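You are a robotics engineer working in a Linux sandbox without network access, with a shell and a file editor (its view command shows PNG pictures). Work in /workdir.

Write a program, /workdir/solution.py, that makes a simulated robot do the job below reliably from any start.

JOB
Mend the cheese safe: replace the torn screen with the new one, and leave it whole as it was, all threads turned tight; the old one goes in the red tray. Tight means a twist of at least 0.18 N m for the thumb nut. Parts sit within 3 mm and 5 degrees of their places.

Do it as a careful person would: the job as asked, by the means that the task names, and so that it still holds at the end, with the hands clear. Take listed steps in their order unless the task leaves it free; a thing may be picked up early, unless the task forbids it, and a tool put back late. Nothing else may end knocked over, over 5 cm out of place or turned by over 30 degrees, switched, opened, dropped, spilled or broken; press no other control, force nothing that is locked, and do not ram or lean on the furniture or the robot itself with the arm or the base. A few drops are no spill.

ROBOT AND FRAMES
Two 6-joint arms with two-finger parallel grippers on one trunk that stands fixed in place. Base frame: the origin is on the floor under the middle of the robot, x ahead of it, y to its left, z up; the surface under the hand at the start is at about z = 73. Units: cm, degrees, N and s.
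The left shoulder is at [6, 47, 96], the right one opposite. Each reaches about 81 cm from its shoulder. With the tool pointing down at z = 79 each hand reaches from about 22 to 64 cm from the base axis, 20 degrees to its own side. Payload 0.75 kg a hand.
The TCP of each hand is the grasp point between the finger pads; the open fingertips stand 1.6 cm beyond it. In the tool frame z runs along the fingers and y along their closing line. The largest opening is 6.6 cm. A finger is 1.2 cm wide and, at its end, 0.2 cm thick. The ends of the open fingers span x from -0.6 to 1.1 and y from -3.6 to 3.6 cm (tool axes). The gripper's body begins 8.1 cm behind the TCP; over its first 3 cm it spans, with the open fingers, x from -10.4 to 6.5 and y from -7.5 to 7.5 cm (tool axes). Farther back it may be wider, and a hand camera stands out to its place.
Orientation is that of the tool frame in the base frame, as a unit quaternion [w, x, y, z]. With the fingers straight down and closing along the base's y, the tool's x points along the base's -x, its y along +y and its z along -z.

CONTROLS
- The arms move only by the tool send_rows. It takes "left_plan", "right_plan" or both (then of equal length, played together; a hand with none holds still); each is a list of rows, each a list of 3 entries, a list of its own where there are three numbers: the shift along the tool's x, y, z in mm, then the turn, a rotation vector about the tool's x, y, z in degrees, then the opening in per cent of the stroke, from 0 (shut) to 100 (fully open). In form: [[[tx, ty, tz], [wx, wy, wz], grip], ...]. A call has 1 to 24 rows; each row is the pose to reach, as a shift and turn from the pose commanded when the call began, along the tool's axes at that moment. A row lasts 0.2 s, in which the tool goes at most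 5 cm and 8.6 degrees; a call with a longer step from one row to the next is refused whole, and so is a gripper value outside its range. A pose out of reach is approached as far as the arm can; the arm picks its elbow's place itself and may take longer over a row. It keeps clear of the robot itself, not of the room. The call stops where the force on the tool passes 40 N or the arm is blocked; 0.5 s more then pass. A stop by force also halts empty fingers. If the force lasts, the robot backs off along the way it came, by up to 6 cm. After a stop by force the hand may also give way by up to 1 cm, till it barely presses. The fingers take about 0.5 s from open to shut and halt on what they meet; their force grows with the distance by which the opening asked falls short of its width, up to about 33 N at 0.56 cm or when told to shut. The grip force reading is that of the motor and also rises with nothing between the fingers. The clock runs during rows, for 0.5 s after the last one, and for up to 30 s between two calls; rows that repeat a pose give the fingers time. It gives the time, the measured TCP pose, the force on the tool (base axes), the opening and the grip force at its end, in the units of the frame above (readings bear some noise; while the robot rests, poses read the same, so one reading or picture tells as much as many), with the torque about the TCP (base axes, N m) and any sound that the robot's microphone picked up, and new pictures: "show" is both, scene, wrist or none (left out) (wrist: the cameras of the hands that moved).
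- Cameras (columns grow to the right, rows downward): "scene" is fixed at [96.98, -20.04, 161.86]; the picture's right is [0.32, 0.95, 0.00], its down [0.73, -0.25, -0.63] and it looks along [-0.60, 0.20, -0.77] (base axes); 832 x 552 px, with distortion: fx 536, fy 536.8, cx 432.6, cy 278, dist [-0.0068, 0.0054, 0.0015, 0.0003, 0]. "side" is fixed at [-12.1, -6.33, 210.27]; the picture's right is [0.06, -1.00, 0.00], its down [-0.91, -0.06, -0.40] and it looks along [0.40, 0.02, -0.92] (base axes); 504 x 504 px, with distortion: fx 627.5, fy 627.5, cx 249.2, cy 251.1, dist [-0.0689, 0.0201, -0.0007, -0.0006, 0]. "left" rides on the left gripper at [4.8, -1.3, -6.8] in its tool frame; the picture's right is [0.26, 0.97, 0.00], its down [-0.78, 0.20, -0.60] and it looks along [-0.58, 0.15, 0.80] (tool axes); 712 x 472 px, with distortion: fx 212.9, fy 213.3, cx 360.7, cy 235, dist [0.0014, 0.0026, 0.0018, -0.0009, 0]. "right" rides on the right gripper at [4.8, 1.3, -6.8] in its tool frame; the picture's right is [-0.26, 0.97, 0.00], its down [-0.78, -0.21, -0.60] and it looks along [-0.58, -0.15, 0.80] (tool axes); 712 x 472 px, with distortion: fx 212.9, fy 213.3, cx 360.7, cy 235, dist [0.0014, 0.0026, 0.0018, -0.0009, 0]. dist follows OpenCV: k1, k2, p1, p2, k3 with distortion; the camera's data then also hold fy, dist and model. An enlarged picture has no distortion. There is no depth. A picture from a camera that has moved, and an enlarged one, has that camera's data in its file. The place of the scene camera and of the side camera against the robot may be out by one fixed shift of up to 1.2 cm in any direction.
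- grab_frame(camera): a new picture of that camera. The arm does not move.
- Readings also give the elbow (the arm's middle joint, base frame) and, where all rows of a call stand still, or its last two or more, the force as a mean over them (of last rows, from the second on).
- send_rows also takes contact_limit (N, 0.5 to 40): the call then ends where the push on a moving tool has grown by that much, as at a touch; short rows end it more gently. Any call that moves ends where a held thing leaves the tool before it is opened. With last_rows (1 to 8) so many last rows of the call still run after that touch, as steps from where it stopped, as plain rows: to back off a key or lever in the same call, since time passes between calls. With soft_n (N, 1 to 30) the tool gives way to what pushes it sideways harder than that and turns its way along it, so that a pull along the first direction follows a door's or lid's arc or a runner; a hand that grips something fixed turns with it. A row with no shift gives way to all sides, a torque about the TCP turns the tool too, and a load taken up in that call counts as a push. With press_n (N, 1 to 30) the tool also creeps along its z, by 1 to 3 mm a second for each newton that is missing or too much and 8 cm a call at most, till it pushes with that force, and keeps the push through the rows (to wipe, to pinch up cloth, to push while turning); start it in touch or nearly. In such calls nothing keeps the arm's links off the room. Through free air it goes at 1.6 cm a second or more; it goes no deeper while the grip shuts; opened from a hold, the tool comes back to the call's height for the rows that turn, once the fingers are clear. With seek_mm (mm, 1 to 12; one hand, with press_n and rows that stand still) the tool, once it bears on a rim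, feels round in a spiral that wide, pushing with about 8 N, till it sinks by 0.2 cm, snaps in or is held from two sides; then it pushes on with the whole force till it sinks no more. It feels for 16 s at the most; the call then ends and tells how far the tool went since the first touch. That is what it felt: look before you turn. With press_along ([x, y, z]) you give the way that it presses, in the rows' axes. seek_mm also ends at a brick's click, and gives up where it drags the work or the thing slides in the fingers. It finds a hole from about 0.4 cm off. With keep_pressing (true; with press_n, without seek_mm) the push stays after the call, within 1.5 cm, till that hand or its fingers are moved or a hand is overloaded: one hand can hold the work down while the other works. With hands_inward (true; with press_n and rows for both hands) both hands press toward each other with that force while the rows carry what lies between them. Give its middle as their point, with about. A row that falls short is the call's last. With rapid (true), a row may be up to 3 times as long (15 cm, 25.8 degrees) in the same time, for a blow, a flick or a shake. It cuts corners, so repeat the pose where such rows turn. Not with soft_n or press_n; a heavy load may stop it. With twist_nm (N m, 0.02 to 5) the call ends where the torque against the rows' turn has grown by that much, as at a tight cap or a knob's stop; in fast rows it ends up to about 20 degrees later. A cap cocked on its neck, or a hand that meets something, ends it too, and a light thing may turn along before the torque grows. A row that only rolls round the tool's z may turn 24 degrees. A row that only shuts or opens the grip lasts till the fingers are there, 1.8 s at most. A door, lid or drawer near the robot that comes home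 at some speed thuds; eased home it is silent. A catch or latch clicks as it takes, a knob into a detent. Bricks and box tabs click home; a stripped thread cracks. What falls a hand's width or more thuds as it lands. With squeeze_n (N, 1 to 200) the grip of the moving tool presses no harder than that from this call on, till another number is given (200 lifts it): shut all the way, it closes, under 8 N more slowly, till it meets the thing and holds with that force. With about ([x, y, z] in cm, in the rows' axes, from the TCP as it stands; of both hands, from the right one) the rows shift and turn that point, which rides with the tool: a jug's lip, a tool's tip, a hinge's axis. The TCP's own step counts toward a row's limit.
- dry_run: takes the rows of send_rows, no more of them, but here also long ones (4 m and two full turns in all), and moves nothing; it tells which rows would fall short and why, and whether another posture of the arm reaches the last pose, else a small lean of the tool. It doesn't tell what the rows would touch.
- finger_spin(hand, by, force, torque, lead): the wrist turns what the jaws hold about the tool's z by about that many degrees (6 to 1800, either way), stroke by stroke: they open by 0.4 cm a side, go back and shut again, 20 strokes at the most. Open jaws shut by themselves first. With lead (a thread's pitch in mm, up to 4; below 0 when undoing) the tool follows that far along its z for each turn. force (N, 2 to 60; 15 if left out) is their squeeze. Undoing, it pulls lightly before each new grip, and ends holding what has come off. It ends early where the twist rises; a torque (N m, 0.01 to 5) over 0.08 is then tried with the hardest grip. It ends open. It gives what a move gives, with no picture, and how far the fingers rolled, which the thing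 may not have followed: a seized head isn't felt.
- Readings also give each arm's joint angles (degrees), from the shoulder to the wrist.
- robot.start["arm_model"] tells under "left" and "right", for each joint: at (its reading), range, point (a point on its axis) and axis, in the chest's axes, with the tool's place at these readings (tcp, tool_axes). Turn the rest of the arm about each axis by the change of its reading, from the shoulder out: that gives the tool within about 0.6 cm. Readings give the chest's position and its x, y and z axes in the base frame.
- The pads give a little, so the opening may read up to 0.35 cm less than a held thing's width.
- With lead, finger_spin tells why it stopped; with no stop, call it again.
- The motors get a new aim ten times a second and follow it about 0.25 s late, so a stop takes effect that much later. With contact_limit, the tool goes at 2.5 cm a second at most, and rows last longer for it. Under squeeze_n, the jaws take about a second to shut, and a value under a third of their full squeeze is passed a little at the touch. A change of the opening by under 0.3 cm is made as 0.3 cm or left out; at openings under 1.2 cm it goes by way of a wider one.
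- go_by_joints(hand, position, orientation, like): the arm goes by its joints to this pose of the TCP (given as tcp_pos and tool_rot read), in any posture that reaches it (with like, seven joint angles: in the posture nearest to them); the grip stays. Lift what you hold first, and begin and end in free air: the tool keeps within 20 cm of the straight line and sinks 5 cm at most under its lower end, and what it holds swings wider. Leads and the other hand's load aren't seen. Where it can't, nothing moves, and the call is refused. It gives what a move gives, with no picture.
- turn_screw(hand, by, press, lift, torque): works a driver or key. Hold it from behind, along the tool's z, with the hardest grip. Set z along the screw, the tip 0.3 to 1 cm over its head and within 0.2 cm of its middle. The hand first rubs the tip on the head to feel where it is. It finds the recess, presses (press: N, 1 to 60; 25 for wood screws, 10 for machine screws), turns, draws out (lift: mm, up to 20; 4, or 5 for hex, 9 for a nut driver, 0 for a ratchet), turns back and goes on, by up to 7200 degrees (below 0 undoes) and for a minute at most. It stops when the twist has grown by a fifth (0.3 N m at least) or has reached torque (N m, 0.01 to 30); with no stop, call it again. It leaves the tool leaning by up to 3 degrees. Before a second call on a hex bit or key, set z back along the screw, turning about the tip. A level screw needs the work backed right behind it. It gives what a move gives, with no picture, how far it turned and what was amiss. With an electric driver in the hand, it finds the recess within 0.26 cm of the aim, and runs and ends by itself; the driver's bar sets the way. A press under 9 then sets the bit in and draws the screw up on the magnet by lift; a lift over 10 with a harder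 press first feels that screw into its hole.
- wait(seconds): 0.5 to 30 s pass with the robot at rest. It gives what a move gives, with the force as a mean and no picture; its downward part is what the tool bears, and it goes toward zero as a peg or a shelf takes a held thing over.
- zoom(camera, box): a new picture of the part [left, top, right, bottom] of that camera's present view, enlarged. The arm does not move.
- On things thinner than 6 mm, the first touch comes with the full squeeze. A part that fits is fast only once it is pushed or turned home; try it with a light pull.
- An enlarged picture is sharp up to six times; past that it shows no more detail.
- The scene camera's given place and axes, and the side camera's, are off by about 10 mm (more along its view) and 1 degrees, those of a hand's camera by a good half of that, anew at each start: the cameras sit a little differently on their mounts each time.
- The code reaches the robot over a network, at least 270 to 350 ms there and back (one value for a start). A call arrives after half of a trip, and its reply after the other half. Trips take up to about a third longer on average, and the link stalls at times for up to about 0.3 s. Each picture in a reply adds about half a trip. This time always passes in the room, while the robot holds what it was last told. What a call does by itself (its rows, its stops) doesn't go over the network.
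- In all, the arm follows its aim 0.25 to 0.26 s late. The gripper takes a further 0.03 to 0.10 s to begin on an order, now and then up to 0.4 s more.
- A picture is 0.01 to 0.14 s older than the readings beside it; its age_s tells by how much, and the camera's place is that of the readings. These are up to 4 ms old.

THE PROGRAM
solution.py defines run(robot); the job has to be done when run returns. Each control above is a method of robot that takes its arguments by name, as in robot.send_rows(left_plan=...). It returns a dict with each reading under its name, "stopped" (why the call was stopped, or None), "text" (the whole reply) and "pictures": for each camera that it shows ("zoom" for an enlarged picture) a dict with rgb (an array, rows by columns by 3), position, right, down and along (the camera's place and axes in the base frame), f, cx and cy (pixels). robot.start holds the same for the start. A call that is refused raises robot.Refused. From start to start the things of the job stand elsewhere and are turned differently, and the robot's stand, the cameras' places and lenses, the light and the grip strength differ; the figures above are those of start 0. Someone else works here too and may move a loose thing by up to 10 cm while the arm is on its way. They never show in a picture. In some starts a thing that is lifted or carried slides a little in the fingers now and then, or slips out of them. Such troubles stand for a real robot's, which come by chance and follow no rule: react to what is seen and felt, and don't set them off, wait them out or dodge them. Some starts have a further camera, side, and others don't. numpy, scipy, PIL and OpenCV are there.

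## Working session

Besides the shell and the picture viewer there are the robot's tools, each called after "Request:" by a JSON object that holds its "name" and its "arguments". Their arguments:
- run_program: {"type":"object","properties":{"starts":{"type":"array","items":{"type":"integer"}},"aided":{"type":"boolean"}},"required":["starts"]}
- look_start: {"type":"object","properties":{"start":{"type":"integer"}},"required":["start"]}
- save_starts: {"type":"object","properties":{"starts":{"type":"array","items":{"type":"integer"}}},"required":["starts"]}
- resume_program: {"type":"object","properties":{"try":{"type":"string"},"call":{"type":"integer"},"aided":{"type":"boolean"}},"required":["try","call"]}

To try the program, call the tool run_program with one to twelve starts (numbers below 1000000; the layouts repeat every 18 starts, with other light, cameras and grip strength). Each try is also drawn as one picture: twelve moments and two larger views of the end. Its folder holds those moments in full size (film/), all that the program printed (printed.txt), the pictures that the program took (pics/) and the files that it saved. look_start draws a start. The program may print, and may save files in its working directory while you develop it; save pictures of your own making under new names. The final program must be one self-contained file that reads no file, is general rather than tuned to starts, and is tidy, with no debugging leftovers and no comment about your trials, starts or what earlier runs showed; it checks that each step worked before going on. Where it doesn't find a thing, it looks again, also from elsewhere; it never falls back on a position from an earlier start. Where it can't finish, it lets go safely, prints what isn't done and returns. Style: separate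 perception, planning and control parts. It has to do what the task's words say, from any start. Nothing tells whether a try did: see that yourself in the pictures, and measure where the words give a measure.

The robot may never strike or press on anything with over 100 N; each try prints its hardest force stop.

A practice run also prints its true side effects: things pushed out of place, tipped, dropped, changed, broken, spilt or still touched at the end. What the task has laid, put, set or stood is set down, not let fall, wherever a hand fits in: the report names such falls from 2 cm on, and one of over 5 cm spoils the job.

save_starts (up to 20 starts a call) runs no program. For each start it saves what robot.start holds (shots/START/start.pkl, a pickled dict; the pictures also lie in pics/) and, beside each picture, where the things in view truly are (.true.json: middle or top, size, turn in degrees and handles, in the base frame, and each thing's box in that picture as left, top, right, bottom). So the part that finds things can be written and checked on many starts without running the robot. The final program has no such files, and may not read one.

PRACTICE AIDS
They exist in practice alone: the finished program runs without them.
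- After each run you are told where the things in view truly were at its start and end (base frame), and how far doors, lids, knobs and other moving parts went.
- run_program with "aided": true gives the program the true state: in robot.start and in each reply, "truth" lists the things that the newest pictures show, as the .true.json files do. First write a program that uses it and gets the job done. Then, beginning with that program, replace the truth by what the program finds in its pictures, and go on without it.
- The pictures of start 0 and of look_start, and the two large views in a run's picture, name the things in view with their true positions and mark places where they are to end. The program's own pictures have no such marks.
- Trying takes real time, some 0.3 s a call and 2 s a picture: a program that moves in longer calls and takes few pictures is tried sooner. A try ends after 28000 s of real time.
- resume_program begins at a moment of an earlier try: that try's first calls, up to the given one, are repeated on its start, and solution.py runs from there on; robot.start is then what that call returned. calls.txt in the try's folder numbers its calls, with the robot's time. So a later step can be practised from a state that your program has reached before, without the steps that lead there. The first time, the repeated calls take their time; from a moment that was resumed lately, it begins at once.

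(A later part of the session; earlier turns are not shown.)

```bash
cd /workdir; cat src/e_search.py src/f_plan.py
```

```text
# ======================================================================== perception: searching the table

GRID = np.stack(np.meshgrid(np.arange(0.0, 101), np.arange(-85.0, 86), indexing="ij"), -1)


def seen_from_above(picture, camera, height):
    """A picture's colours over the grid at some height; black where it shows nothing."""
    points = apply(inv(camera), np.dstack([GRID, np.full(GRID.shape[:2], height)]))
    pixels = picture.project(points)
    return picture.colours(pixels) * (picture.inside(pixels, 1) & (points[..., 2] > 2))[..., None]


def tint(rgb):
    return (rgb + 3) / (rgb.sum(-1, keepdims=True) + 9)


class Survey:
    """A picture laid over the table, for finding things by their colours and for finding free room."""

    def __init__(self, world, picture):
        self.picture, self.camera = picture, world.pose(picture.camera + " camera")
        self.height = world.pose("table")[2, 3]
        middle = seen_from_above(picture, self.camera, self.height)[40:80, 45:125].reshape(-1, 3)
        middle = middle[~is_black(middle)]
        self.table = np.median(middle, 0) if len(middle) > 200 else np.zeros(3)

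    def is_table(self, rgb):
        shade = rgb.sum(-1) / (self.table.sum() + 1)
        return (norm(tint(rgb) - tint(self.table), axis=-1) < 0.022) & (shade > 0.45) & (shade < 1.6)

    def mask(self, colour, height):
        rgb = seen_from_above(self.picture, self.camera, self.height + height)
        if colour == "pale":
            return np.float32(is_white(rgb) & ~self.is_table(rgb))
        return np.float32(self.is_table(rgb) if colour == "table" else COLOURS[colour](rgb))

    def best_place(self, shape, allowed):
        """The score and the pose on the table at which a thing's marks fit best."""
        masks = {key: self.mask(*key) for key in {(colour, z) for _, _, z, colour, _ in shape.marks}}
        masks = {key: np.pad(cv2.GaussianBlur(mask, (0, 0), 0.6), 16) for key, mask in masks.items()}
        found = []
        for yaw in range(-90, 90, 5):
            score = np.zeros(GRID.shape[:2], np.float32)
            for x, y, z, colour, weight in shape.marks:
                row, column = np.round(rot_z(yaw)[:2, :2] @ (x, y) + 16).astype(int)
                score += weight * masks[colour, z][row:row + len(score), column:column + score.shape[1]]
            cell = np.unravel_index(np.argmax(score * allowed), score.shape)
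            found.append((float(score[cell]), frame(rot_z(yaw), (*GRID[cell], 0))))
        return max(found, key=lambda place: place[0])


def likely_places(surveys, shape, allowed):
    """Where the pictures show a thing, the place with the most support first."""
    found = [survey.best_place(shape, allowed) for survey in surveys]

    def support(place):
        return place[0] ** 3 + sum(score ** 3 for score, pose in found if norm(pose[:2, 3] - place[1][:2, 3]) < 6)

    return [pose for score, pose in sorted(found, key=support, reverse=True) if score > 0.25]


def near(point, distance):
    return norm(GRID - point[:2], axis=-1) < distance


def bare_table(surveys):
    """For each cell of the grid, how far it is from the nearest one not seen to be bare table."""
    bare = np.uint8(np.max([survey.mask("table", 0) for survey in surveys], 0))
    bare = cv2.morphologyEx(bare, cv2.MORPH_CLOSE, np.ones((2, 2), np.uint8))
    return cv2.distanceTransform(np.pad(bare, 1), cv2.DIST_L2, 5)[1:-1, 1:-1]


def tear_area(world, picture, slot):
    """How much of a tear's red-brown rim a picture shows in the mesh of one of the safe's slots, in square cm."""
    cells = np.stack(np.meshgrid(0, np.arange(-4.8, 4.9, 0.1), np.arange(2.0, 11, 0.1)), -1)[:, 0]
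    pixels = picture.project(apply(world.within(picture.camera + " camera", "safe") @ SLOTS[slot], cells))
    r, g, b = np.moveaxis(picture.colours(pixels), -1, 0)
    rusty = np.uint8((r > 1.22 * g) & (g > 1.04 * b) & (r > 30) & picture.inside(pixels))
    return 0.01 * cv2.morphologyEx(rusty, cv2.MORPH_TOPHAT, np.ones((11, 11), np.uint8)).sum()


# ======================================================================== planning

class Bulk:
    """Placed solids, merged for quick distance tests."""

    def __init__(self, placed):
        pairs = [(pose, solid) for pose, solids in placed for solid in solids]
        self.points = np.vstack([apply(pose, solid.wire) for pose, solid in pairs]).astype(np.float32)
        most = max(len(solid.planes) for _, solid in pairs)
        self.planes = np.stack([np.resize(solid.planes, (most, 4)) @ inv(pose) for pose, solid in pairs], 1)

    def distance(self, pose, points):
        """A lower bound on the distance to points that are given in a frame at `pose`."""
        planes = (self.planes @ pose).astype(np.float32)
        return float((planes[..., :3] @ points.T + planes[..., 3:]).max(0).min())

    def gap(self, pose, other):
        """How far this bulk, put at `pose`, stays from another."""
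        return min(other.distance(pose, self.points), self.distance(inv(pose), other.points))


def upright_grip(height, deep, yaw, lean):
    """A hand's pose on an upright round part: the pads at `height`, the fingertips `deep` below that."""
    aside = lean / 140
    reach = (deep - (0.78 - aside) * np.sin(np.radians(lean))) / np.cos(np.radians(lean))
    return frame(pointing(yaw, lean), (0, 0, height)) @ shift(-aside, 0, reach - FINGER_END)


def nut_grip(yaw, lean, raised=0.0):
    return upright_grip(NUT_MIDDLE, 0.7 + np.clip(raised, 0, 0.3), yaw, lean)


def knob_grip(yaw, lean):
    return upright_grip(KNOB_MIDDLE, 1.1, yaw, lean)


def bar_grip(along, lean, roll):
    """A hand's pose on a screen's top bar."""
    return frame(pointing(90, lean) @ rot_z(roll), (0, along, SCREEN_TALL - 0.75)) @ shift(z=1.25 - FINGER_END)


def side_grip(way, roll):
    """A hand's pose on the middle of one of a screen's side bars."""
    return frame(rot([90 * way, 0, 0]), (0, 0, SCREEN_TALL / 2)) @ shift(z=SCREEN_HALF - SCREEN_TALL) @ bar_grip(0, 0, roll)


# How a part is felt into place: the two ends that have to enter, how far they are swept across and along the line
# between them, how far the first is drawn in along that line, from how far outside the part is brought in, and how
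# far off in x and y an end may seem that truly is in.
Fitting = namedtuple("Fitting", "ends across along inset outside slack")
ROOF_FITTING = Fitting(np.array([(*stud[:2, 3], 0) for stud in STUDS]), 0.28, 0.28, 0, 0, (0.7, 0.7))
SCREEN_FITTING = Fitting(np.array([(0, y, 0) for y in span(SCREEN_HALF)]), 0.35, 0, 0.25, 2.0, (0.33, 0.5))


def with_ends(fitting, offsets):
    """The pose that shifts a part's two ends by the given offsets."""
    half = fitting.ends[0]
    return frame(rot(np.degrees(np.cross(half, offsets[0] - offsets[1])) / (2 * half @ half)), np.mean(offsets, 0))


def sweep(fitting, lead, entered, height, phase):
    """Row by row, the offsets of a part's ends while the leading end, or after it the other, is swept at a height."""
    along = fitting.ends[lead] / norm(fitting.ends[lead])
    across, rows = np.cross(along, UP), np.arange(1, 23)[:, None]
    swell = np.minimum(1, 1.2 * np.sin(rows * np.pi / 22))
    x, y = swell * np.sin(rows * 0.75 + phase), swell * np.cos(rows * 0.75 + phase)
    if entered:
        both = (0.6 * fitting.along * y + 0.8 * fitting.inset * np.minimum(1, 2 * swell)) * along
        ends = [both - 0.6 * UP, both + 1.15 * fitting.across * x * across + height * UP]
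    else:
        both = fitting.across * x * across + (fitting.along * y - fitting.inset) * along + height * UP
        ends = [both, both + 1.1 * UP]
    return np.roll(np.stack(ends, 1), lead, 1)


def raised(pose, *heights):
    return [shift(z=height) @ pose for height in heights]


def longest_run(flags):
    """The slice of the longest run of true values."""
    edges = np.flatnonzero(np.diff(np.r_[0, flags, 0].astype(int))).reshape(-1, 2)
    return slice(*max(edges, key=np.ptp, default=(0, 0)))


Strokes = namedtuple("Strokes", "side lean yaws helper")
# Where a screen stands: the poses that it may have, its lift, what is around it, and the reach that is to be spared.
Stand = namedtuple("Stand", "poses lift around spare")


class Planner:
    """Chooses grips, places and routes that the arms can reach without meeting anything."""
    REACH = 59.3

    def __init__(self, world):
        self.world = world
        self.bare, self.setbacks = None, 0

    def bearing(self, side, point):
        return heading(point - self.world.arms[side].shoulder)

    def by_distance(self, point):
        """The arms, the nearer one first."""
        return sorted(self.world.arms, key=lambda side: norm(point - self.world.arms[side].shoulder))

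    def posture(self, side, pose, spare=0.0):
        """The joint angles for a pose, or None where the arm cannot take it well, with some reach to spare."""
        arm = self.world.arms[side]
        if not 22 < arm.stretch(pose) < self.REACH - spare:
            return None
        joints = arm.posture(pose)
        within = (joints > arm.limits[:, 0] + 8) & (joints < arm.limits[:, 1] - 8)
        return joints if within.all() and joints[4] > 18 and abs(joints[3]) < 100 else None

    def reaches(self, side, poses, spare=0.0):
        """Whether an arm can go through the poses without turning its wrist round."""
        postures = []
        for pose in poses:
            postures.append(self.posture(side, pose, spare))
            if postures[-1] is None or abs(postures[-1] - postures[0]).max() > 120:
                return False
        return True

    def body(self, side):
        """A hand with what it holds, in its tool frame."""
        world = self.world
        return Bulk([(world.within(side, name), world.shape(name).bulk) for name in [side, *world.held(side)]])

    def room(self, side, without=()):
        """All that a hand must keep clear of."""
        world = self.world
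        names = {*world.things, *world.arms} - {side, *world.held(side), *without}
        return Bulk([(np.eye(4), [ROBOT_BEAM])] + [(world.pose(name), world.shape(name).bulk) for name in names])

    def fits(self, side, poses, body, room, margin):
        return self.reaches(side, poses) and all(body.gap(pose, room) > margin for pose in poses)

    # -------------------------------------------------------------------- routes and views

    def overhead(self, side, pose, height):
        """A pose raised to some height, and drawn in towards the shoulder as far as that takes."""
        inward = rot_z(self.bearing(side, pose[:3, 3])) @ (-1, 0, 0)
        pose = shift(z=max(height - pose[2, 3], 0)) @ pose
        for _ in range(20):
            if self.world.arms[side].stretch(pose) < self.REACH - 0.5:
                break
            pose = shift(*inward) @ pose
        return pose

    def joint_path(self, side, stops):
        arm = self.world.arms[side]
        path = []
        for a, b in zip(stops, stops[1:]):
            first, last = arm.inverse(a), arm.inverse(b)
            count = int(max(abs(last - first).max() / 6, norm(b[:3, 3] - a[:3, 3]) / 3)) + 1
            path += [arm.forward(joints) for joints in np.linspace(first, last, count + 1)[1:]]
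        return path

    def route(self, side, target, margin=3.0):
        """Poses from where a hand is to `target`: directly if that is clear, else by a detour, or None."""
        start, body, room = self.world.pose(side), self.body(side), self.room(side)
        ends = [(pose[:3, 3], body.gap(pose, room)) for pose in (start, target)]

        def shortfall(pose):
            wanted = min(margin, *(gap - 0.2 + 0.15 * norm(pose[:3, 3] - point) for point, gap in ends))
            return (wanted - body.gap(pose, room)) / max(wanted, 0.3)

        out, back = (self.overhead(side, pose @ shift(z=-9), 0) for pose in (start, target))
        detours = [[], [back], [out], [out, back]]
        for height in (97, 102, 107, 112, 117):
            up, over = self.overhead(side, start, height), self.overhead(side, target, height)
            detours += [[up], [over], [up, over]]
        detours += [[first, self.rest(side), last] for first, last in product((out, up), (back, over))]
        tried = []
        for detour in detours:
            path = self.joint_path(side, [start, *detour, target])
            tried.append((max(map(shortfall, path)), path))
            if tried[-1][0] <= 0:
                break
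        worst, path = min(tried, key=lambda entry: entry[0])
        return path if worst < 0.55 else None

    def way_out(self, side):
        """The nearest pose above a hand that is well clear of everything."""
        pose, body, room = self.world.pose(side), self.body(side), self.room(side)
        ways = [self.overhead(side, pose, pose[2, 3] + height) for height in range(0, 17, 2)]
        return next((way for way in ways if body.gap(way, room) > 2), ways[2])

    def rest(self, side, swing=0):
        """A pose out of the other arm's way, from which the hand's camera overlooks the table."""
        shoulder = self.world.arms[side].shoulder
        way = (swing - 25) * np.sign(shoulder[1])
        return frame(pointing(way, 15), shoulder + rot_z(way) @ (24, 0, 14))

    def view(self, side, target, distance, bearings=None, leans=range(10, 61, 5), rolls=(0,)):
        """The route to the first clear pose that points the hand at `target`, or None."""
        body, room = self.body(side), self.room(side)
        for bearing, lean, roll in product(bearings or [self.bearing(side, target)], leans, rolls):
            pose = frame(pointing(bearing, lean) @ rot_z(roll), target) @ shift(z=-distance)
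            path = self.fits(side, [pose], body, room, 2.5) and self.route(side, pose)
            if path:
                return path
        return None

    # -------------------------------------------------------------------- nuts and roof

    def strokes(self, nut):
        """Which hand turns a nut, how it leans, through which headings, and where the other holds the roof."""
        best = max((self.strokes_by(side, nut) for side in OTHER), key=lambda plan: len(plan.yaws) - plan.lean / 8)
        if len(best.yaws) < 6:
            raise Trouble(f"neither hand has room to turn {nut}")
        return best

    def strokes_by(self, side, nut):
        place, body = shift(*self.world.pose(nut)[:3, 3]), Bulk([(np.eye(4), hand(4.0).bulk)])
        safe, room = Bulk([(self.world.pose("safe"), ROOFED_SAFE.bulk)]), self.room(side, (nut, "safe", *OTHER))

        def clear(pose):
            return self.reaches(side, raised(pose, 0, 1)) and body.gap(pose, safe) > 0.3 and body.gap(pose, room) > 1.5

        yaws = self.bearing(side, place[:3, 3]) + np.arange(-150, 151, 4)
        sweeps = {lean: yaws[longest_run([clear(place @ nut_grip(yaw, lean)) for yaw in yaws])] for lean in range(0, 43, 6)}
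        lean = max(sweeps, key=lambda lean: len(sweeps[lean]) - lean / 6)
        yaws, best = sweeps[lean], Strokes(side, lean, [], None)
        for helper in self.steadying(OTHER[side], place[:3, 3]):
            other = Bulk([(helper, hand(0.0).bulk)])
            free = yaws[longest_run([body.gap(place @ nut_grip(yaw, lean), other) > 2.2 for yaw in yaws])]
            if len(free) > 1.1 * len(best.yaws):
                best = Strokes(side, lean, free, helper)
            if len(best.yaws) >= 0.9 * len(yaws):
                break
        return best

    def steadying(self, side, away_from):
        """Poses in which shut fingers touch the roof, those far from a point first."""
        body, room = Bulk([(np.eye(4), hand(0.0).bulk)]), self.room(side, OTHER)
        points = sorted(apply(self.world.pose("safe"), ring(6.8, ROOF_TOP)), key=lambda point: -norm(point - away_from))
        for point, lean, swing in product(points[:11], (45, 58, 30), (0, -30, 30)):
            pose = frame(pointing(self.bearing(side, point) + swing, lean), point) @ shift(-0.78, 0, -FINGER_END)
            if self.reaches(side, raised(pose, -1, 4)) and body.gap(shift(z=0.8) @ pose, room) > 0.7:
                yield pose

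    def upright_hold(self, grip, name, lift, goal, without=()):
        """An arm, its grip's yaw and lean for lifting a round part, and the place that `goal` finds for that grip."""
        place, body = self.world.pose(name), Bulk([(np.eye(4), hand(4.5).bulk)])
        swings = [*np.roll((0, -25, 25), self.setbacks), -50, 50, -75, 75]
        for lean, side, swing in product(range(0, 43, 6), self.by_distance(place[:3, 3]), swings):
            yaw = self.bearing(side, place[:3, 3]) + swing
            pose = unturned(place) @ grip(yaw, lean)
            room = self.room(side, (name, self.world.root(name), "table", OTHER[side], *without))
            if self.fits(side, raised(pose, 0, lift), body, room, 1.5):
                found = goal(side, inv(place) @ pose)
                if found is not None:
                    return side, yaw, lean, found
        raise Trouble(f"neither hand can take {name}")

    def setting(self, side, grip, places, lift, without=(), spare=0.0):
        """The first of some places at which a hand can put down what it holds by `grip`."""
        body, room = Bulk([(np.eye(4), hand(4.5).bulk)]), self.room(side, (*without, OTHER[side]))
        return next((place for place in places if self.reaches(side, raised(place @ grip, lift), spare)
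                     and self.fits(side, raised(place @ grip, 0, lift), body, room, 0.25)), None)

    def spots(self, side, facing, half):
        """Places on the bare table for a square of some half width, the handiest for an arm first."""
        offsets = GRID - self.world.arms[side].shoulder[:2]
        bearings = np.degrees(np.arctan2(offsets[..., 1], offsets[..., 0]))
        bare, spots = np.pad(self.bare, 20), []
        for yaw in range(0, 360, 15):
            cells = np.round(apply(frame(rot_z(yaw)), ring(half, 0, 6) + ring(half / 2, 0))[:, :2] + 20).astype(int)
            free = np.min([bare[x:x + len(GRID), y:y + GRID.shape[1]] for x, y in cells], 0)
            swing = wrap(yaw + facing - bearings)
            score = np.minimum(free, 5) - abs(swing) / 50 - abs(norm(offsets, axis=-1) - 44) / 12
            usable = (free > 1.9) & (abs(swing) < 80) & (norm(offsets, axis=-1) < 75)
            spots += [(score[x, y], *GRID[x, y], yaw) for x, y in np.argwhere(usable) if x % 2 == y % 2 == 0]
        return [frame(rot_z(yaw), (x, y, 0)) for _, x, y, yaw in sorted(spots, reverse=True)]

    def parking(self, side, name, grip):
        """A place on the bare table for a thing that is held by `grip`, or None. A wide thing may overhang a little."""
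        half = extent(self.world.shape(name))[0]
        body = Bulk([(np.eye(4), self.world.shape(name).bulk), (grip, hand(4.5).bulk)])
        room = self.room(side, (name, "table", OTHER[side]))
        for share, margin in ((1, 3), (0.8, 2.5), (0.65, 1.8)):
            for spot in self.spots(side, heading(-grip[:3, 0]), share * half):
                place = self.world.pose("table") @ spot
                if body.gap(place, room) > margin and self.reaches(side, raised(place @ grip, 0, 8)):
                    return place
        return None

    # -------------------------------------------------------------------- screens

    def screen_hold(self, side, stands):
        """The plainest grip on a screen's top bar with which an arm can lift it out of each of some stands.

        Returns the grip and the screen's pose in each stand, or None.
        """
        body, found = Bulk([(np.eye(4), hand(2.5).bulk)]), []
        grips = product(np.arange(-4, 4.1, 1), range(-60, 61, 5), (0, 180))
        for cost, *way in sorted((4 * abs(along) + abs(lean), along, lean, roll) for along, lean, roll in grips):
            if found and cost > found[0][0]:
                break
            grip = bar_grip(*way)
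            poses = [self.pose_in(side, stand, grip, body) for stand in stands]
            if all(pose is not None for pose in poses):
                twist = max(abs(self.posture(side, pose @ grip)[5]) for pose in poses)
                found = sorted(found + [(cost + twist / 12, grip, poses)], key=lambda entry: entry[0])
        return found[0][1:] if found else None

    def pose_in(self, side, stand, grip, body):
        """The first of a stand's poses that an arm manages with a screen in some grip."""
        return next((pose for pose in stand.poses if self.reaches(side, raised(pose @ grip, stand.lift, 0), stand.spare)
                     and body.gap(pose @ grip, stand.around) > 0.5), None)

    def slot_stand(self, slot, turns=(0,), short=0.0, spare=0.0):
        """One of the safe's slots as a stand, in which the screen is held `short` of its seat."""
        safe, others = self.world.pose("safe"), ("safe", "torn screen", "new screen", *OTHER)
        screens = [part for other in range(4) if other != slot for part in moved(SCREEN.bulk, SLOTS[other])]
        around = Bulk([(safe, SAFE_FRAME + screens)] + [(self.world.pose(name), self.world.shape(name).bulk)
                                                        for name in self.world.things if name not in others])
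        poses = [safe @ SLOTS[slot] @ frame(rot_z(turn), (0, 0, short)) for turn in turns]
        return Stand(poses, SCREEN_LIFT - short, around, spare)

    def entry_stands(self, slot):
        """Ways of putting a screen into a slot, the easiest first."""
        for short, spare in ((0, 2.7), (0, 1.5), (0.7, 2.7), (0, 0.5), (0.7, 0.5), (1.4, 1.5), (1.4, 0), (2.5, 0)):
            yield self.slot_stand(slot, (0, 180), short, spare)

    def handover(self, giver, grip):
        """A screen's pose between the hands, and the grip in which the other hand takes it there."""
        taker, body = OTHER[giver], Bulk([(np.eye(4), hand(4.0).bulk)])
        loaded, room = self.body(giver), self.room(giver, OTHER)
        for x, y, z, yaw, turn, way, roll in product((36, 42, 30), (0, -6, 6), (105, 109), (0, 180), (45, -45, 30, -30, 60, -60),
                                                     (-1, 1), (0, 180)):
            screen = frame(rot_z(yaw) @ rot([turn, 0, 0]), (x, y, z)) @ shift(z=-SCREEN_TALL / 2)
            giving, taking = screen @ grip, screen @ side_grip(way, roll)
            if (self.fits(giver, [giving, giving @ shift(z=-5)], loaded, room, 3)
                    and self.fits(taker, [taking, taking @ shift(z=-7)], body, room, 3)
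                    and abs(self.posture(taker, taking)[5]) < 100 and body.gap(taking, Bulk([(giving, hand(4.0).bulk)])) > 2):
                return screen, side_grip(way, roll)
        raise Trouble("the hands cannot pass the screen to each other")

    def laying(self, side, opening):
        """How a hand that holds a screen by its side lays it in the tray.

        Returns the pose that stands the screen's far edge on the tray's floor, and the poses in which the open
        hand lets the near edge down on its lower finger and draws that finger out.
        """
        tray, body = self.world.pose("tray"), Bulk([(np.eye(4), hand(opening).bulk)])
        room, length = self.room(side, ("tray", "table", OTHER[side])), 2 * SCREEN_HALF
        ways = sorted(range(0, 360, 90), key=lambda way: abs(wrap(way + heading(tray[:3, 0]) - self.bearing(side, tray[:3, 3]))))
        for way, slope, roll in product(ways, (55, 50, 60, 45, 65), (90, -90)):
            hinge = tray @ frame(rot_z(way)) @ shift(TRAY_INSIDE - 0.5, 0, TRAY_FLOOR)

            def leaning(angle, gap):
                edge = hinge @ frame(rot([0, angle, 0])) @ shift(-length) @ frame(rot([0, -angle, 0]))
                return edge @ frame(pointing(0, 90 - slope)) @ shift(-gap / 2, 0, 2 - FINGER_END) @ frame(rot_z(roll))

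            lowest = np.degrees(np.arcsin((0.4 + 2 * np.sin(np.radians(slope))) / length))
            path = [leaning(angle, opening) for angle in np.linspace(slope - 7, lowest, 14)]
            backward = hinge[:3, :3] @ (-0.25, 0, 0.04)
            path += [shift(*backward * step) @ path[-1] for step in range(1, 7)]
            path += [path[-1] @ shift(z=-depth) for depth in (0.5, 1.5, 3, 5, 7)]
            standing = leaning(slope, SCREEN_THICK)
            if self.fits(side, [shift(z=5) @ standing, standing, *path[::4]], body, room, 2):
                return standing, path
        raise Trouble(f"the {side} hand cannot reach into the tray")
```

```bash
cd /workdir; cat src/g_control.py src/h_crew.py
```

```text
# ======================================================================== control

class Stopped(Trouble):
    """The robot ended a move early."""


class Arm:
    """Takes one hand to true poses, making up for its joints' offsets, sag and friction.

    A joint comes to rest at its aim, plus its sag, less what it sticks. The sag, the sticking and the pose that
    the robot takes as commanded are only roughly known, and are learnt from every move through free air.
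    """
    STICK = np.array([0.2, 0.7, 0.48, 0.11, 0.1, 0.26])
    SAG_DOUBT = np.full(6, 0.22)

    def __init__(self, robot, world, side):
        self.robot, self.world, self.side, self.kinematics = robot, world, side, world.arms[side]
        self.habits, self.grip, self.loaded = Belief(), 100.0, False
        self.habits.reset("sag", self.SAG_DOUBT)
        self.habits.reset("stick", 0.2 * self.STICK)
        self.take_in(robot.start)
        self.guess_command()

    def take_in(self, reply):
        self.reply = reply
        joints = self.reading("joint angles")[Kinematics.JOINTS]
        self.world.moved_to(self.side, self.kinematics.refined(joints, self.reading("tcp_pos")))
        self.world.openings[self.side] = self.opening

    def reading(self, name):
        return np.array(self.reply[f"{self.side}_{name}"])

    @property
    def pose(self):
        return self.world.pose(self.side)

    @property
    def joints(self):
        return self.world.joints[self.side]

    @property
    def opening(self):
        return float(self.reading("opening"))

    @property
    def empty(self):
        return self.opening < 0.15

    @property
    def twist(self):
        """The torque that the wrist's last joint bears, with its friction."""
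        return -float(self.reading("wrist_torque") @ self.pose[:3, 2])

    @property
    def stick(self):
        return self.STICK + self.habits.of("stick")

    def guess_command(self):
        """Begin anew from the readings, where the robot has moved the commanded pose by itself."""
        self.command, self.way = self.kinematics.forward(self.joints - self.kinematics.sag(self.joints)), np.zeros(6)
        self.pivot = shift(*self.command[:3, 3])
        self.habits.reset("command", (0.4, 0.4, 0.6, 0.6, 0.6, 0.6))

    def learn(self, travel):
        keep = np.full(6, np.exp(-abs(travel).max() / 12))
        self.habits.fade("sag", keep, self.SAG_DOUBT)
        self.habits.fade("stick", keep ** 0.25, 0.2 * self.STICK)
        tool, jacobian = self.kinematics.jacobian(self.joints)
        levers = np.eye(6)
        levers[:3, 3:] = np.radians(np.cross(np.eye(3), tool[:3, 3] - self.pivot[:3, 3])).T
        sag = self.kinematics.sag(self.joints) + self.habits.of("sag")
        miss = self.joints - (self.kinematics.inverse(self.command) + sag - self.way * self.stick)
        noise = np.where((abs(travel) > 0.03) & (abs(self.way) > 0.9), 0.18, 0.1 + 3 * self.STICK)
        self.habits.measure(np.hstack([np.eye(6), -np.diag(self.way), np.linalg.solve(jacobian, levers)]), miss, noise)
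        self.command = self.pivot @ nudge(self.habits.of("command")) @ inv(self.pivot) @ self.command
        self.habits.mean[self.habits.slots["command"]] = 0

    def send(self, commands, grips=None, free=True, **options):
        """Play commanded poses as rows. `free` tells that the hand touches nothing fixed."""
        grips, before = [self.grip] * len(commands) if grips is None else grips, self.joints
        for first in range(0, len(commands), 24):
            batch = list(zip(commands, grips))[first:first + 24]
            steps = [step_of(inv(self.command) @ command) for command, _ in batch]
            rows = [[(10 * step[:3]).tolist(), step[3:].tolist(), float(grip)] for step, (_, grip) in zip(steps, batch)]
            self.take_in(self.robot.send_rows(**{self.side + "_plan": rows}, **options))
            self.command, self.grip = batch[-1]
            if self.reply["stopped"]:
                self.guess_command()
                raise Stopped(f"the {self.side} arm {self.reply['stopped']}")
            if self.loaded and self.empty:
                raise Stopped(f"the {self.side} hand has lost what it held")
        if free and abs(self.joints - before).max() > 0.1:
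            self.learn(self.joints - before)

    def joints_for(self, pose):
        """The readings that the joints give when the hand truly is at `pose`."""
        return self.kinematics.inverse(pose) - self.world.offsets(self.side)

    def rows_to(self, last, command, widest=8.4):
        step = step_of(inv(last) @ command)
        count = int(max(norm(step[:3]) / 4.8, norm(step[3:]) / widest)) + 1
        return [blend(last, command, (row + 1) / count) for row in range(count)]

    def commands_for(self, poses, widest=8.4):
        """The commands that take the hand through true poses, each joint led by what it sticks."""
        commands, joints = [self.command], self.joints
        for pose in poses:
            ahead = self.joints_for(pose)
            self.way, joints = np.clip(self.way + 8 * (ahead - joints), -1, 1), ahead
            sag = self.kinematics.sag(ahead) + self.habits.of("sag") * np.exp(-abs(ahead - self.joints).max() / 12)
            commands += self.rows_to(commands[-1], self.kinematics.forward(ahead - sag + self.way * self.stick), widest)
        return commands[1:]

    def follow(self, poses, **options):
        """Go through poses, easing into the last one."""
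        before = poses[-2] if len(poses) > 1 else self.pose
        if norm(step_of(inv(before) @ poses[-1]) / (1, 1, 1, 3, 3, 3)) > 0.8:
            poses = poses[:-1] + [blend(before, poses[-1], share) for share in (0.55, 0.88, 1)]
        self.send(self.commands_for(poses), **options)

    def go(self, pose, pace=2.0, **options):
        """A straight move, at `pace` cm a row at the most."""
        start = self.pose
        step = step_of(inv(start) @ pose)
        count = int(max(norm(step[:3]) / pace, norm(step[3:]) / 6.8)) + 1
        self.follow([blend(start, pose, (row + 1) / count) for row in range(count)], **options)

    def rise(self, height, pace=2.0, **options):
        self.go(shift(z=height) @ self.pose, pace, **options)

    def draw_up(self, height, pace):
        """Lift something out of its seat, making up for its weight."""
        target = shift(z=height) @ self.pose
        self.go(target, pace, free=False)
        self.settle(target, 0.3, 0.25)

    def settle(self, pose, across=0.07, upright=0.15, rounds=5):
        """Correct what friction has left of a move through free air."""
        for _ in range(rounds):
            error = pose[:3, 3] - self.pose[:3, 3]
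            if norm(error[:2]) < across and abs(error[2]) < upright and norm(turn_of(pose @ inv(self.pose))) < 0.7:
                break
            short = self.joints_for(pose) - self.joints
            short *= abs(short) > 0.05
            way = np.where(short, np.sign(short), self.way)
            aim = self.kinematics.inverse(self.command) + 0.9 * short + 0.8 * (way - self.way) * self.stick
            self.way = way
            self.send(self.rows_to(self.command, self.kinematics.forward(aim)), free=False)

    def make_up(self, aim, borne=0.0):
        """Lead the next moves by most of what the hand has missed a pose by, but for the height that it is borne up."""
        miss = self.joints - self.joints_for(shift(z=borne) @ aim)
        self.habits.mean[self.habits.slots["sag"]] += 0.7 * np.clip(miss, -1.5, 1.5)

    def press(self, force, **options):
        """Bear straight down with a force for a moment."""
        try:
            self.send([self.command] * 8, free=False, press_n=force, press_along=(-UP @ self.pose[:3, :3]).tolist(),
                      **options)
        except Stopped:
            if self.empty or "limit" in self.reply["stopped"]:
                raise
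        self.guess_command()

    def open_to(self, opening):
        grip, self.loaded = min(100.0, 100 * opening / WIDEST), False
        if abs(grip - self.grip) > 1:
            self.send([self.command], [grip], free=False)

    def shut(self):
        self.send([self.command] * 3, [0.0] * 3, free=False)


class Moved(Trouble):
    """A thing is not where it was last seen."""

    def __init__(self, name):
        super().__init__(f"the {name} is not where it was")
        self.name = name


def on_table(across, turn):
    """The spread of a pose that is free only in the table's plane."""
    return across, across, 0, 0, 0, turn


class Crew:
    """Both arms with their eyes: getting about, finding things, taking them and putting them down."""
    AWAY = shift(z=-100)
    DRAGGED = (1.3, 1.3, 1.3, 8, 8, 8)

    def __init__(self, robot):
        self.robot, self.world = robot, World(robot.start)
        self.plan = Planner(self.world)
        self.arms = {side: Arm(robot, self.world, side) for side in OTHER}

    def look(self, camera):
        return self.world.picture(camera, self.robot.grab_frame(camera=camera)["pictures"][camera])

    def travel(self, side, pose):
        if norm(step_of(inv(pose) @ self.arms[side].pose) / (1, 1, 1, 4, 4, 4)) > 1.5:
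            path = self.plan.route(side, pose)
            if path is None:
                raise Trouble(f"there is no clear way for the {side} arm")
            self.arms[side].follow(path)

    def retire(self, *sides):
        for side in sides or OTHER:
            self.travel(side, self.plan.rest(side))

    def withdraw(self, side):
        """Let go of anything that is not being carried, and draw the hand up clear of everything."""
        arm = self.arms[side]
        if not arm.loaded and arm.grip == 0 and not arm.empty:
            arm.open_to(arm.opening + 1.5)
        way = self.plan.way_out(side)
        if norm(way[:3, 3] - arm.pose[:3, 3]) > 1:
            arm.go(way, 0.7, free=False)

    def regard(self, side, target, distance, **ways):
        """Point a hand's camera at a place. Returns its picture, or None if the arm cannot get there."""
        path = self.plan.view(side, target, distance, **ways)
        if path is None:
            return None
        self.arms[side].follow(path)
        return self.look(side)

    # -------------------------------------------------------------------- finding things

    def survey(self, swing=0):
        """Pictures of the whole table from all cameras."""
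        for side in OTHER:
            self.travel(side, self.plan.rest(side, swing))
        return [Survey(self.world, self.look(camera)) for camera in self.world.cameras]

    def find(self, name, shape, spread=on_table(2, 5), area=GRID[..., 0] > 18):
        """Search the table for a thing, and make sure of it from close by."""
        world = self.world
        world.put(name, "table", self.AWAY, np.zeros(6), shape)
        for other, thing in world.things.items():
            if thing.shape is shape and world.pose(other)[2, 3] > 0:
                area = area & ~near(world.pose(other)[:3, 3], 2.5)
        for swing in (0, 25, -25):
            tried = []
            for place in likely_places(self.survey(swing), shape, area):
                if all(norm(place[:2, 3] - other[:2, 3]) > 5 for other in tried):
                    tried.append(place)
                    world.put(name, "table", place, spread)
                    if self.inspect(name, spread, area):
                        return
                    world.put(name, "table", self.AWAY, np.zeros(6))
        raise Trouble(f"the {name} was not found")

    def views(self, name):
        """Pictures of a thing from close by, from two sides."""
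        world, (half, height) = self.world, extent(self.world.shape(name))
        side = min(self.plan.by_distance(world.pose(name)[:3, 3]), key=lambda side: self.arms[side].loaded)
        self.retire(OTHER[side])
        for swing in (0, 40):
            middle = apply(world.pose(name), (0, 0, 0.85 * height))
            bearings = [self.plan.bearing(side, middle) + turn for turn in (swing, -swing, 0)]
            yield self.regard(side, middle, 8 + half, bearings=bearings)

    def inspect(self, name, spread, area):
        """Whether a thing that a survey has shown is truly there."""
        world = self.world
        for index, picture in enumerate(self.views(name)):
            if picture and index == 0:
                around = area & near(world.pose(name)[:3, 3], 12)
                world.put(name, "table", Survey(world, picture).best_place(world.shape(name), around)[1], spread)
                if picture.camera not in world.gains:
                    world.balance(picture)
            if not picture or not world.observe(picture, name, search=True):
                return False
        return True

    def confirm(self, picture, name):
        """Make sure that a thing is where it should be, and learn from it and from what it stands on."""
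        world, root = self.world, self.world.root(name)
        for slack, search in ((on_table(0.12, 0.8), False), (on_table(0.8, 4), True)):
            world.belief.loosen(root, np.multiply(slack, world.belief.spread(root) > 0))
            fits = [world.observe(picture, each, search=search) for each in dict.fromkeys((root, name))]
            if fits[-1] or (search and root == "safe" and fits[0] and fits[0].count > 80):
                return
        raise Moved(root)

    # -------------------------------------------------------------------- taking and putting

    def approach(self, side, name, grip, opening):
        """Bring an open hand down round a thing. `grip` gives the hand's pose from the thing's."""
        arm = self.arms[side]

        def target(height=0.0):
            return shift(z=height) @ grip(self.world.pose(name))

        arm.open_to(opening)
        self.travel(side, self.plan.overhead(side, target(), target(7)[2, 3]))
        self.confirm(self.look(side), name)
        arm.go(target(2.8), 1.5)
        self.confirm(self.look(side), name)
        arm.go(target(), 0.7)
        self.confirm(self.look(side), name)
        arm.settle(target(), 0.15, 0.15, 3)

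    def grasp(self, side, name, width):
        arm = self.arms[side]
        arm.shut()
        NOTE("grasp", name, side, arm.opening, arm.reading("grip_force"))
        if not width - 0.45 < arm.opening < width + 0.25:
            arm.open_to(width + 2)
            raise Moved(self.world.root(name))
        arm.loaded = True
        self.world.hold(name, side, self.world.within(side, name), (0.15, 0.2, 0.15, 1.5, 1.5, 1.5))
        self.world.observe(self.look(side), name)
        self.world.belief.loosen(side + " play", World.JOINT_PLAY)

    def feel(self, side, name):
        """See how a held thing lies in the hand. Returns the picture."""
        picture = self.look(side)
        self.world.track_held(picture, name)
        return picture

    def holding(self, side, name, place):
        """The hand's pose that puts what it holds at `place`."""
        return place @ self.world.within(name, side)

    def set_down(self, side, name, place, opening):
        arm, world = self.arms[side], self.world
        NOTE("park", name, place[:3, 3])
        self.travel(side, shift(z=6) @ self.holding(side, name, place))
        self.feel(side, name)
        arm.go(shift(z=1.2) @ self.holding(side, name, place), 1.2)
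        self.feel(side, name)
        arm.go(shift(z=-0.15) @ self.holding(side, name, place), 0.3, free=False)
        place = levelled(world.within("table", name))
        arm.open_to(opening)
        world.put(name, "table", shift(z=-place[2, 3]) @ place, on_table(0.3, 2 * (world.shape(name) is not NUT)))
        arm.rise(6, 1.0)
        self.confirm(self.look(side), name)

    # -------------------------------------------------------------------- fitting things into the safe

    def watch(self, side, name):
        """See how a held thing stands on the safe, and return its pose there. A nut needs no second camera."""
        world, picture = self.world, self.feel(side, name)
        if world.shape(name) is NUT:
            self.confirm(picture, "safe")
        else:
            world.observe(picture, "safe")
            picture = self.look(OTHER[side])
            self.confirm(picture, "safe")
            world.observe(picture, name)
        return world.within("safe", name)

    def over_safe(self, side, name, place, height=0.0):
        """The hand's pose that puts what it holds at some height over a place on the safe."""
        return shift(z=height) @ self.holding(side, name, self.world.pose("safe") @ place)

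    def present(self, side, name, place, outside=0.0):
        """Bring a held thing over a place on the safe, and the other hand to where it can look on."""
        world, watcher, half = self.world, OTHER[side], extent(self.world.shape(name))[0]
        beside = shift(*outside * place[:2, 3] / max(norm(place[:2, 3]), 1)) @ place
        above = self.over_safe(side, name, beside)
        self.travel(side, self.plan.overhead(side, above, above[2, 3] + 3))
        self.feel(side, name)
        for swing in (-35, 35) * (world.shape(name) is not NUT):
            middle = (world.pose("safe") @ place)[:3, 3] - (0, 0, 0.4 * half)
            bearings = [self.plan.bearing(watcher, middle) + turn for turn in (swing, swing / 2, 0)]
            picture = self.regard(watcher, middle, 9 + 1.2 * half, bearings=bearings, leans=(60, 50, 40))
            if picture:
                self.confirm(picture, "safe")
                world.observe(self.feel(side, name), "safe")
                world.observe(picture, name)
        self.watch(side, name)
        for stop in (beside, place):
            self.arms[side].go(self.over_safe(side, name, stop, 1.4), 0.6)
            self.watch(side, name)

    def coax(self, side, name, places):
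        """Take a held thing through poses on the safe. Returns the hand's last aim."""
        poses = [self.over_safe(side, name, place) for place in places]
        self.arms[side].send(self.arms[side].commands_for(poses), free=False)
        return poses[-1]

    def fit_in(self, side, name, mouth, fitting):
        """Feel a held part into the mouth of its place, one end after the other, each in ever lower sweeps."""
        def offsets():
            return apply(inv(mouth) @ self.world.within("safe", name), fitting.ends) - fitting.ends

        def within_reach(end):
            tilted = mouth @ with_ends(fitting, sweep(fitting, end, False, 0.6, 0)[-1])
            return self.plan.reaches(side, [self.over_safe(side, name, tilted)], spare=-0.4)

        self.present(side, name, mouth, fitting.outside)
        heights, lead, entered, level = (0.6, 0.3, -0.1, -0.35, -0.55), self.plan.setbacks % 2, False, 0
        stood = self.world.pose("safe")
        for count in range(35):
            lead = next((end for end in (lead, 1 - lead) if entered or within_reach(end)), None)
            if lead is None:
                raise Trouble(f"the {name} lies too far askew in the hand")
            aims, first = sweep(fitting, lead, entered, heights[level], 2.1 * count), offsets()
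            first[:, 2] = np.maximum(first[:, 2], aims[0, :, 2])
            aim = self.coax(side, name, [mouth @ with_ends(fitting, ends) for ends in (first, first, *aims)])
            height = offsets()[(lead + entered) % 2, 2]
            NOTE("felt", name, lead, entered, heights[level], (offsets() - aims[-1]).ravel())
            self.arms[side].make_up(aim, max(height - heights[level], 0) * (-0.28 < height < 0.25))
            self.watch(side, name)
            NOTE("ends", offsets().ravel())
            low, astray = offsets()[:, 2] < -0.28, (abs(offsets()[:, :2]) > fitting.slack).any(1)
            inside = low & ~astray
            if inside.all():
                return
            if abs(offsets()).max() > 2.6 or norm(step_of(inv(stood) @ self.world.pose("safe")) / self.DRAGGED) > 1:
                break
            if inside.any() != entered or (low & astray).any():
                entered, level = inside.any(), int(not (low & astray).any())
            else:
                level = (level + 1) % len(heights)
                lead = lead if level else 1 - lead
            lead = int(inside.argmax()) if entered else lead
        raise Trouble(f"the {name} would not go into its place")

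    def fit_nut(self, side, nut, mouth):
        """Press a held nut down its stud as far as the thread, feeling round for the stud if it lands on its tip."""
        arm = self.arms[side]
        self.present(side, nut, mouth)
        for _ in range(4):
            for height in (0.8, 0.5):
                arm.go(self.over_safe(side, nut, mouth, height), 0.2)
                self.watch(side, nut)
            arm.settle(self.over_safe(side, nut, mouth, 0.5), 0.08, 0.3, 3)
            for options in ({}, {"seek_mm": 4}):
                arm.press(6, **options)
                offset = (self.watch(side, nut) - mouth)[:3, 3]
                NOTE("ends", offset, options)
                if offset[2] < -0.45:
                    break
            if offset[2] < -0.45 and norm(offset[:2]) < 0.45:
                return
            arm.draw_up(1.2 - offset[2], 0.3)
        raise Trouble(f"the {nut} would not go on its stud")

    def push_home(self, side, name, seat):
        """Slide a part that has entered its place down to its seat, in stages."""
        height = (inv(seat) @ self.world.within("safe", name))[2, 3]
        stages = np.linspace(height, -0.3, int(height / 3.2) + 2)
        for top, bottom in zip(stages, stages[1:]):
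            self.coax(side, name, raised(seat, *np.linspace(top, bottom, 10)[1:]))
            found = inv(seat) @ self.watch(side, name)
            NOTE("pushed", bottom, step_of(found), self.arms[side].reading("force"))
            if found[2, 3] > max(bottom + 0.9, 0.35):
                raise Trouble(f"the {name} has jammed")
```

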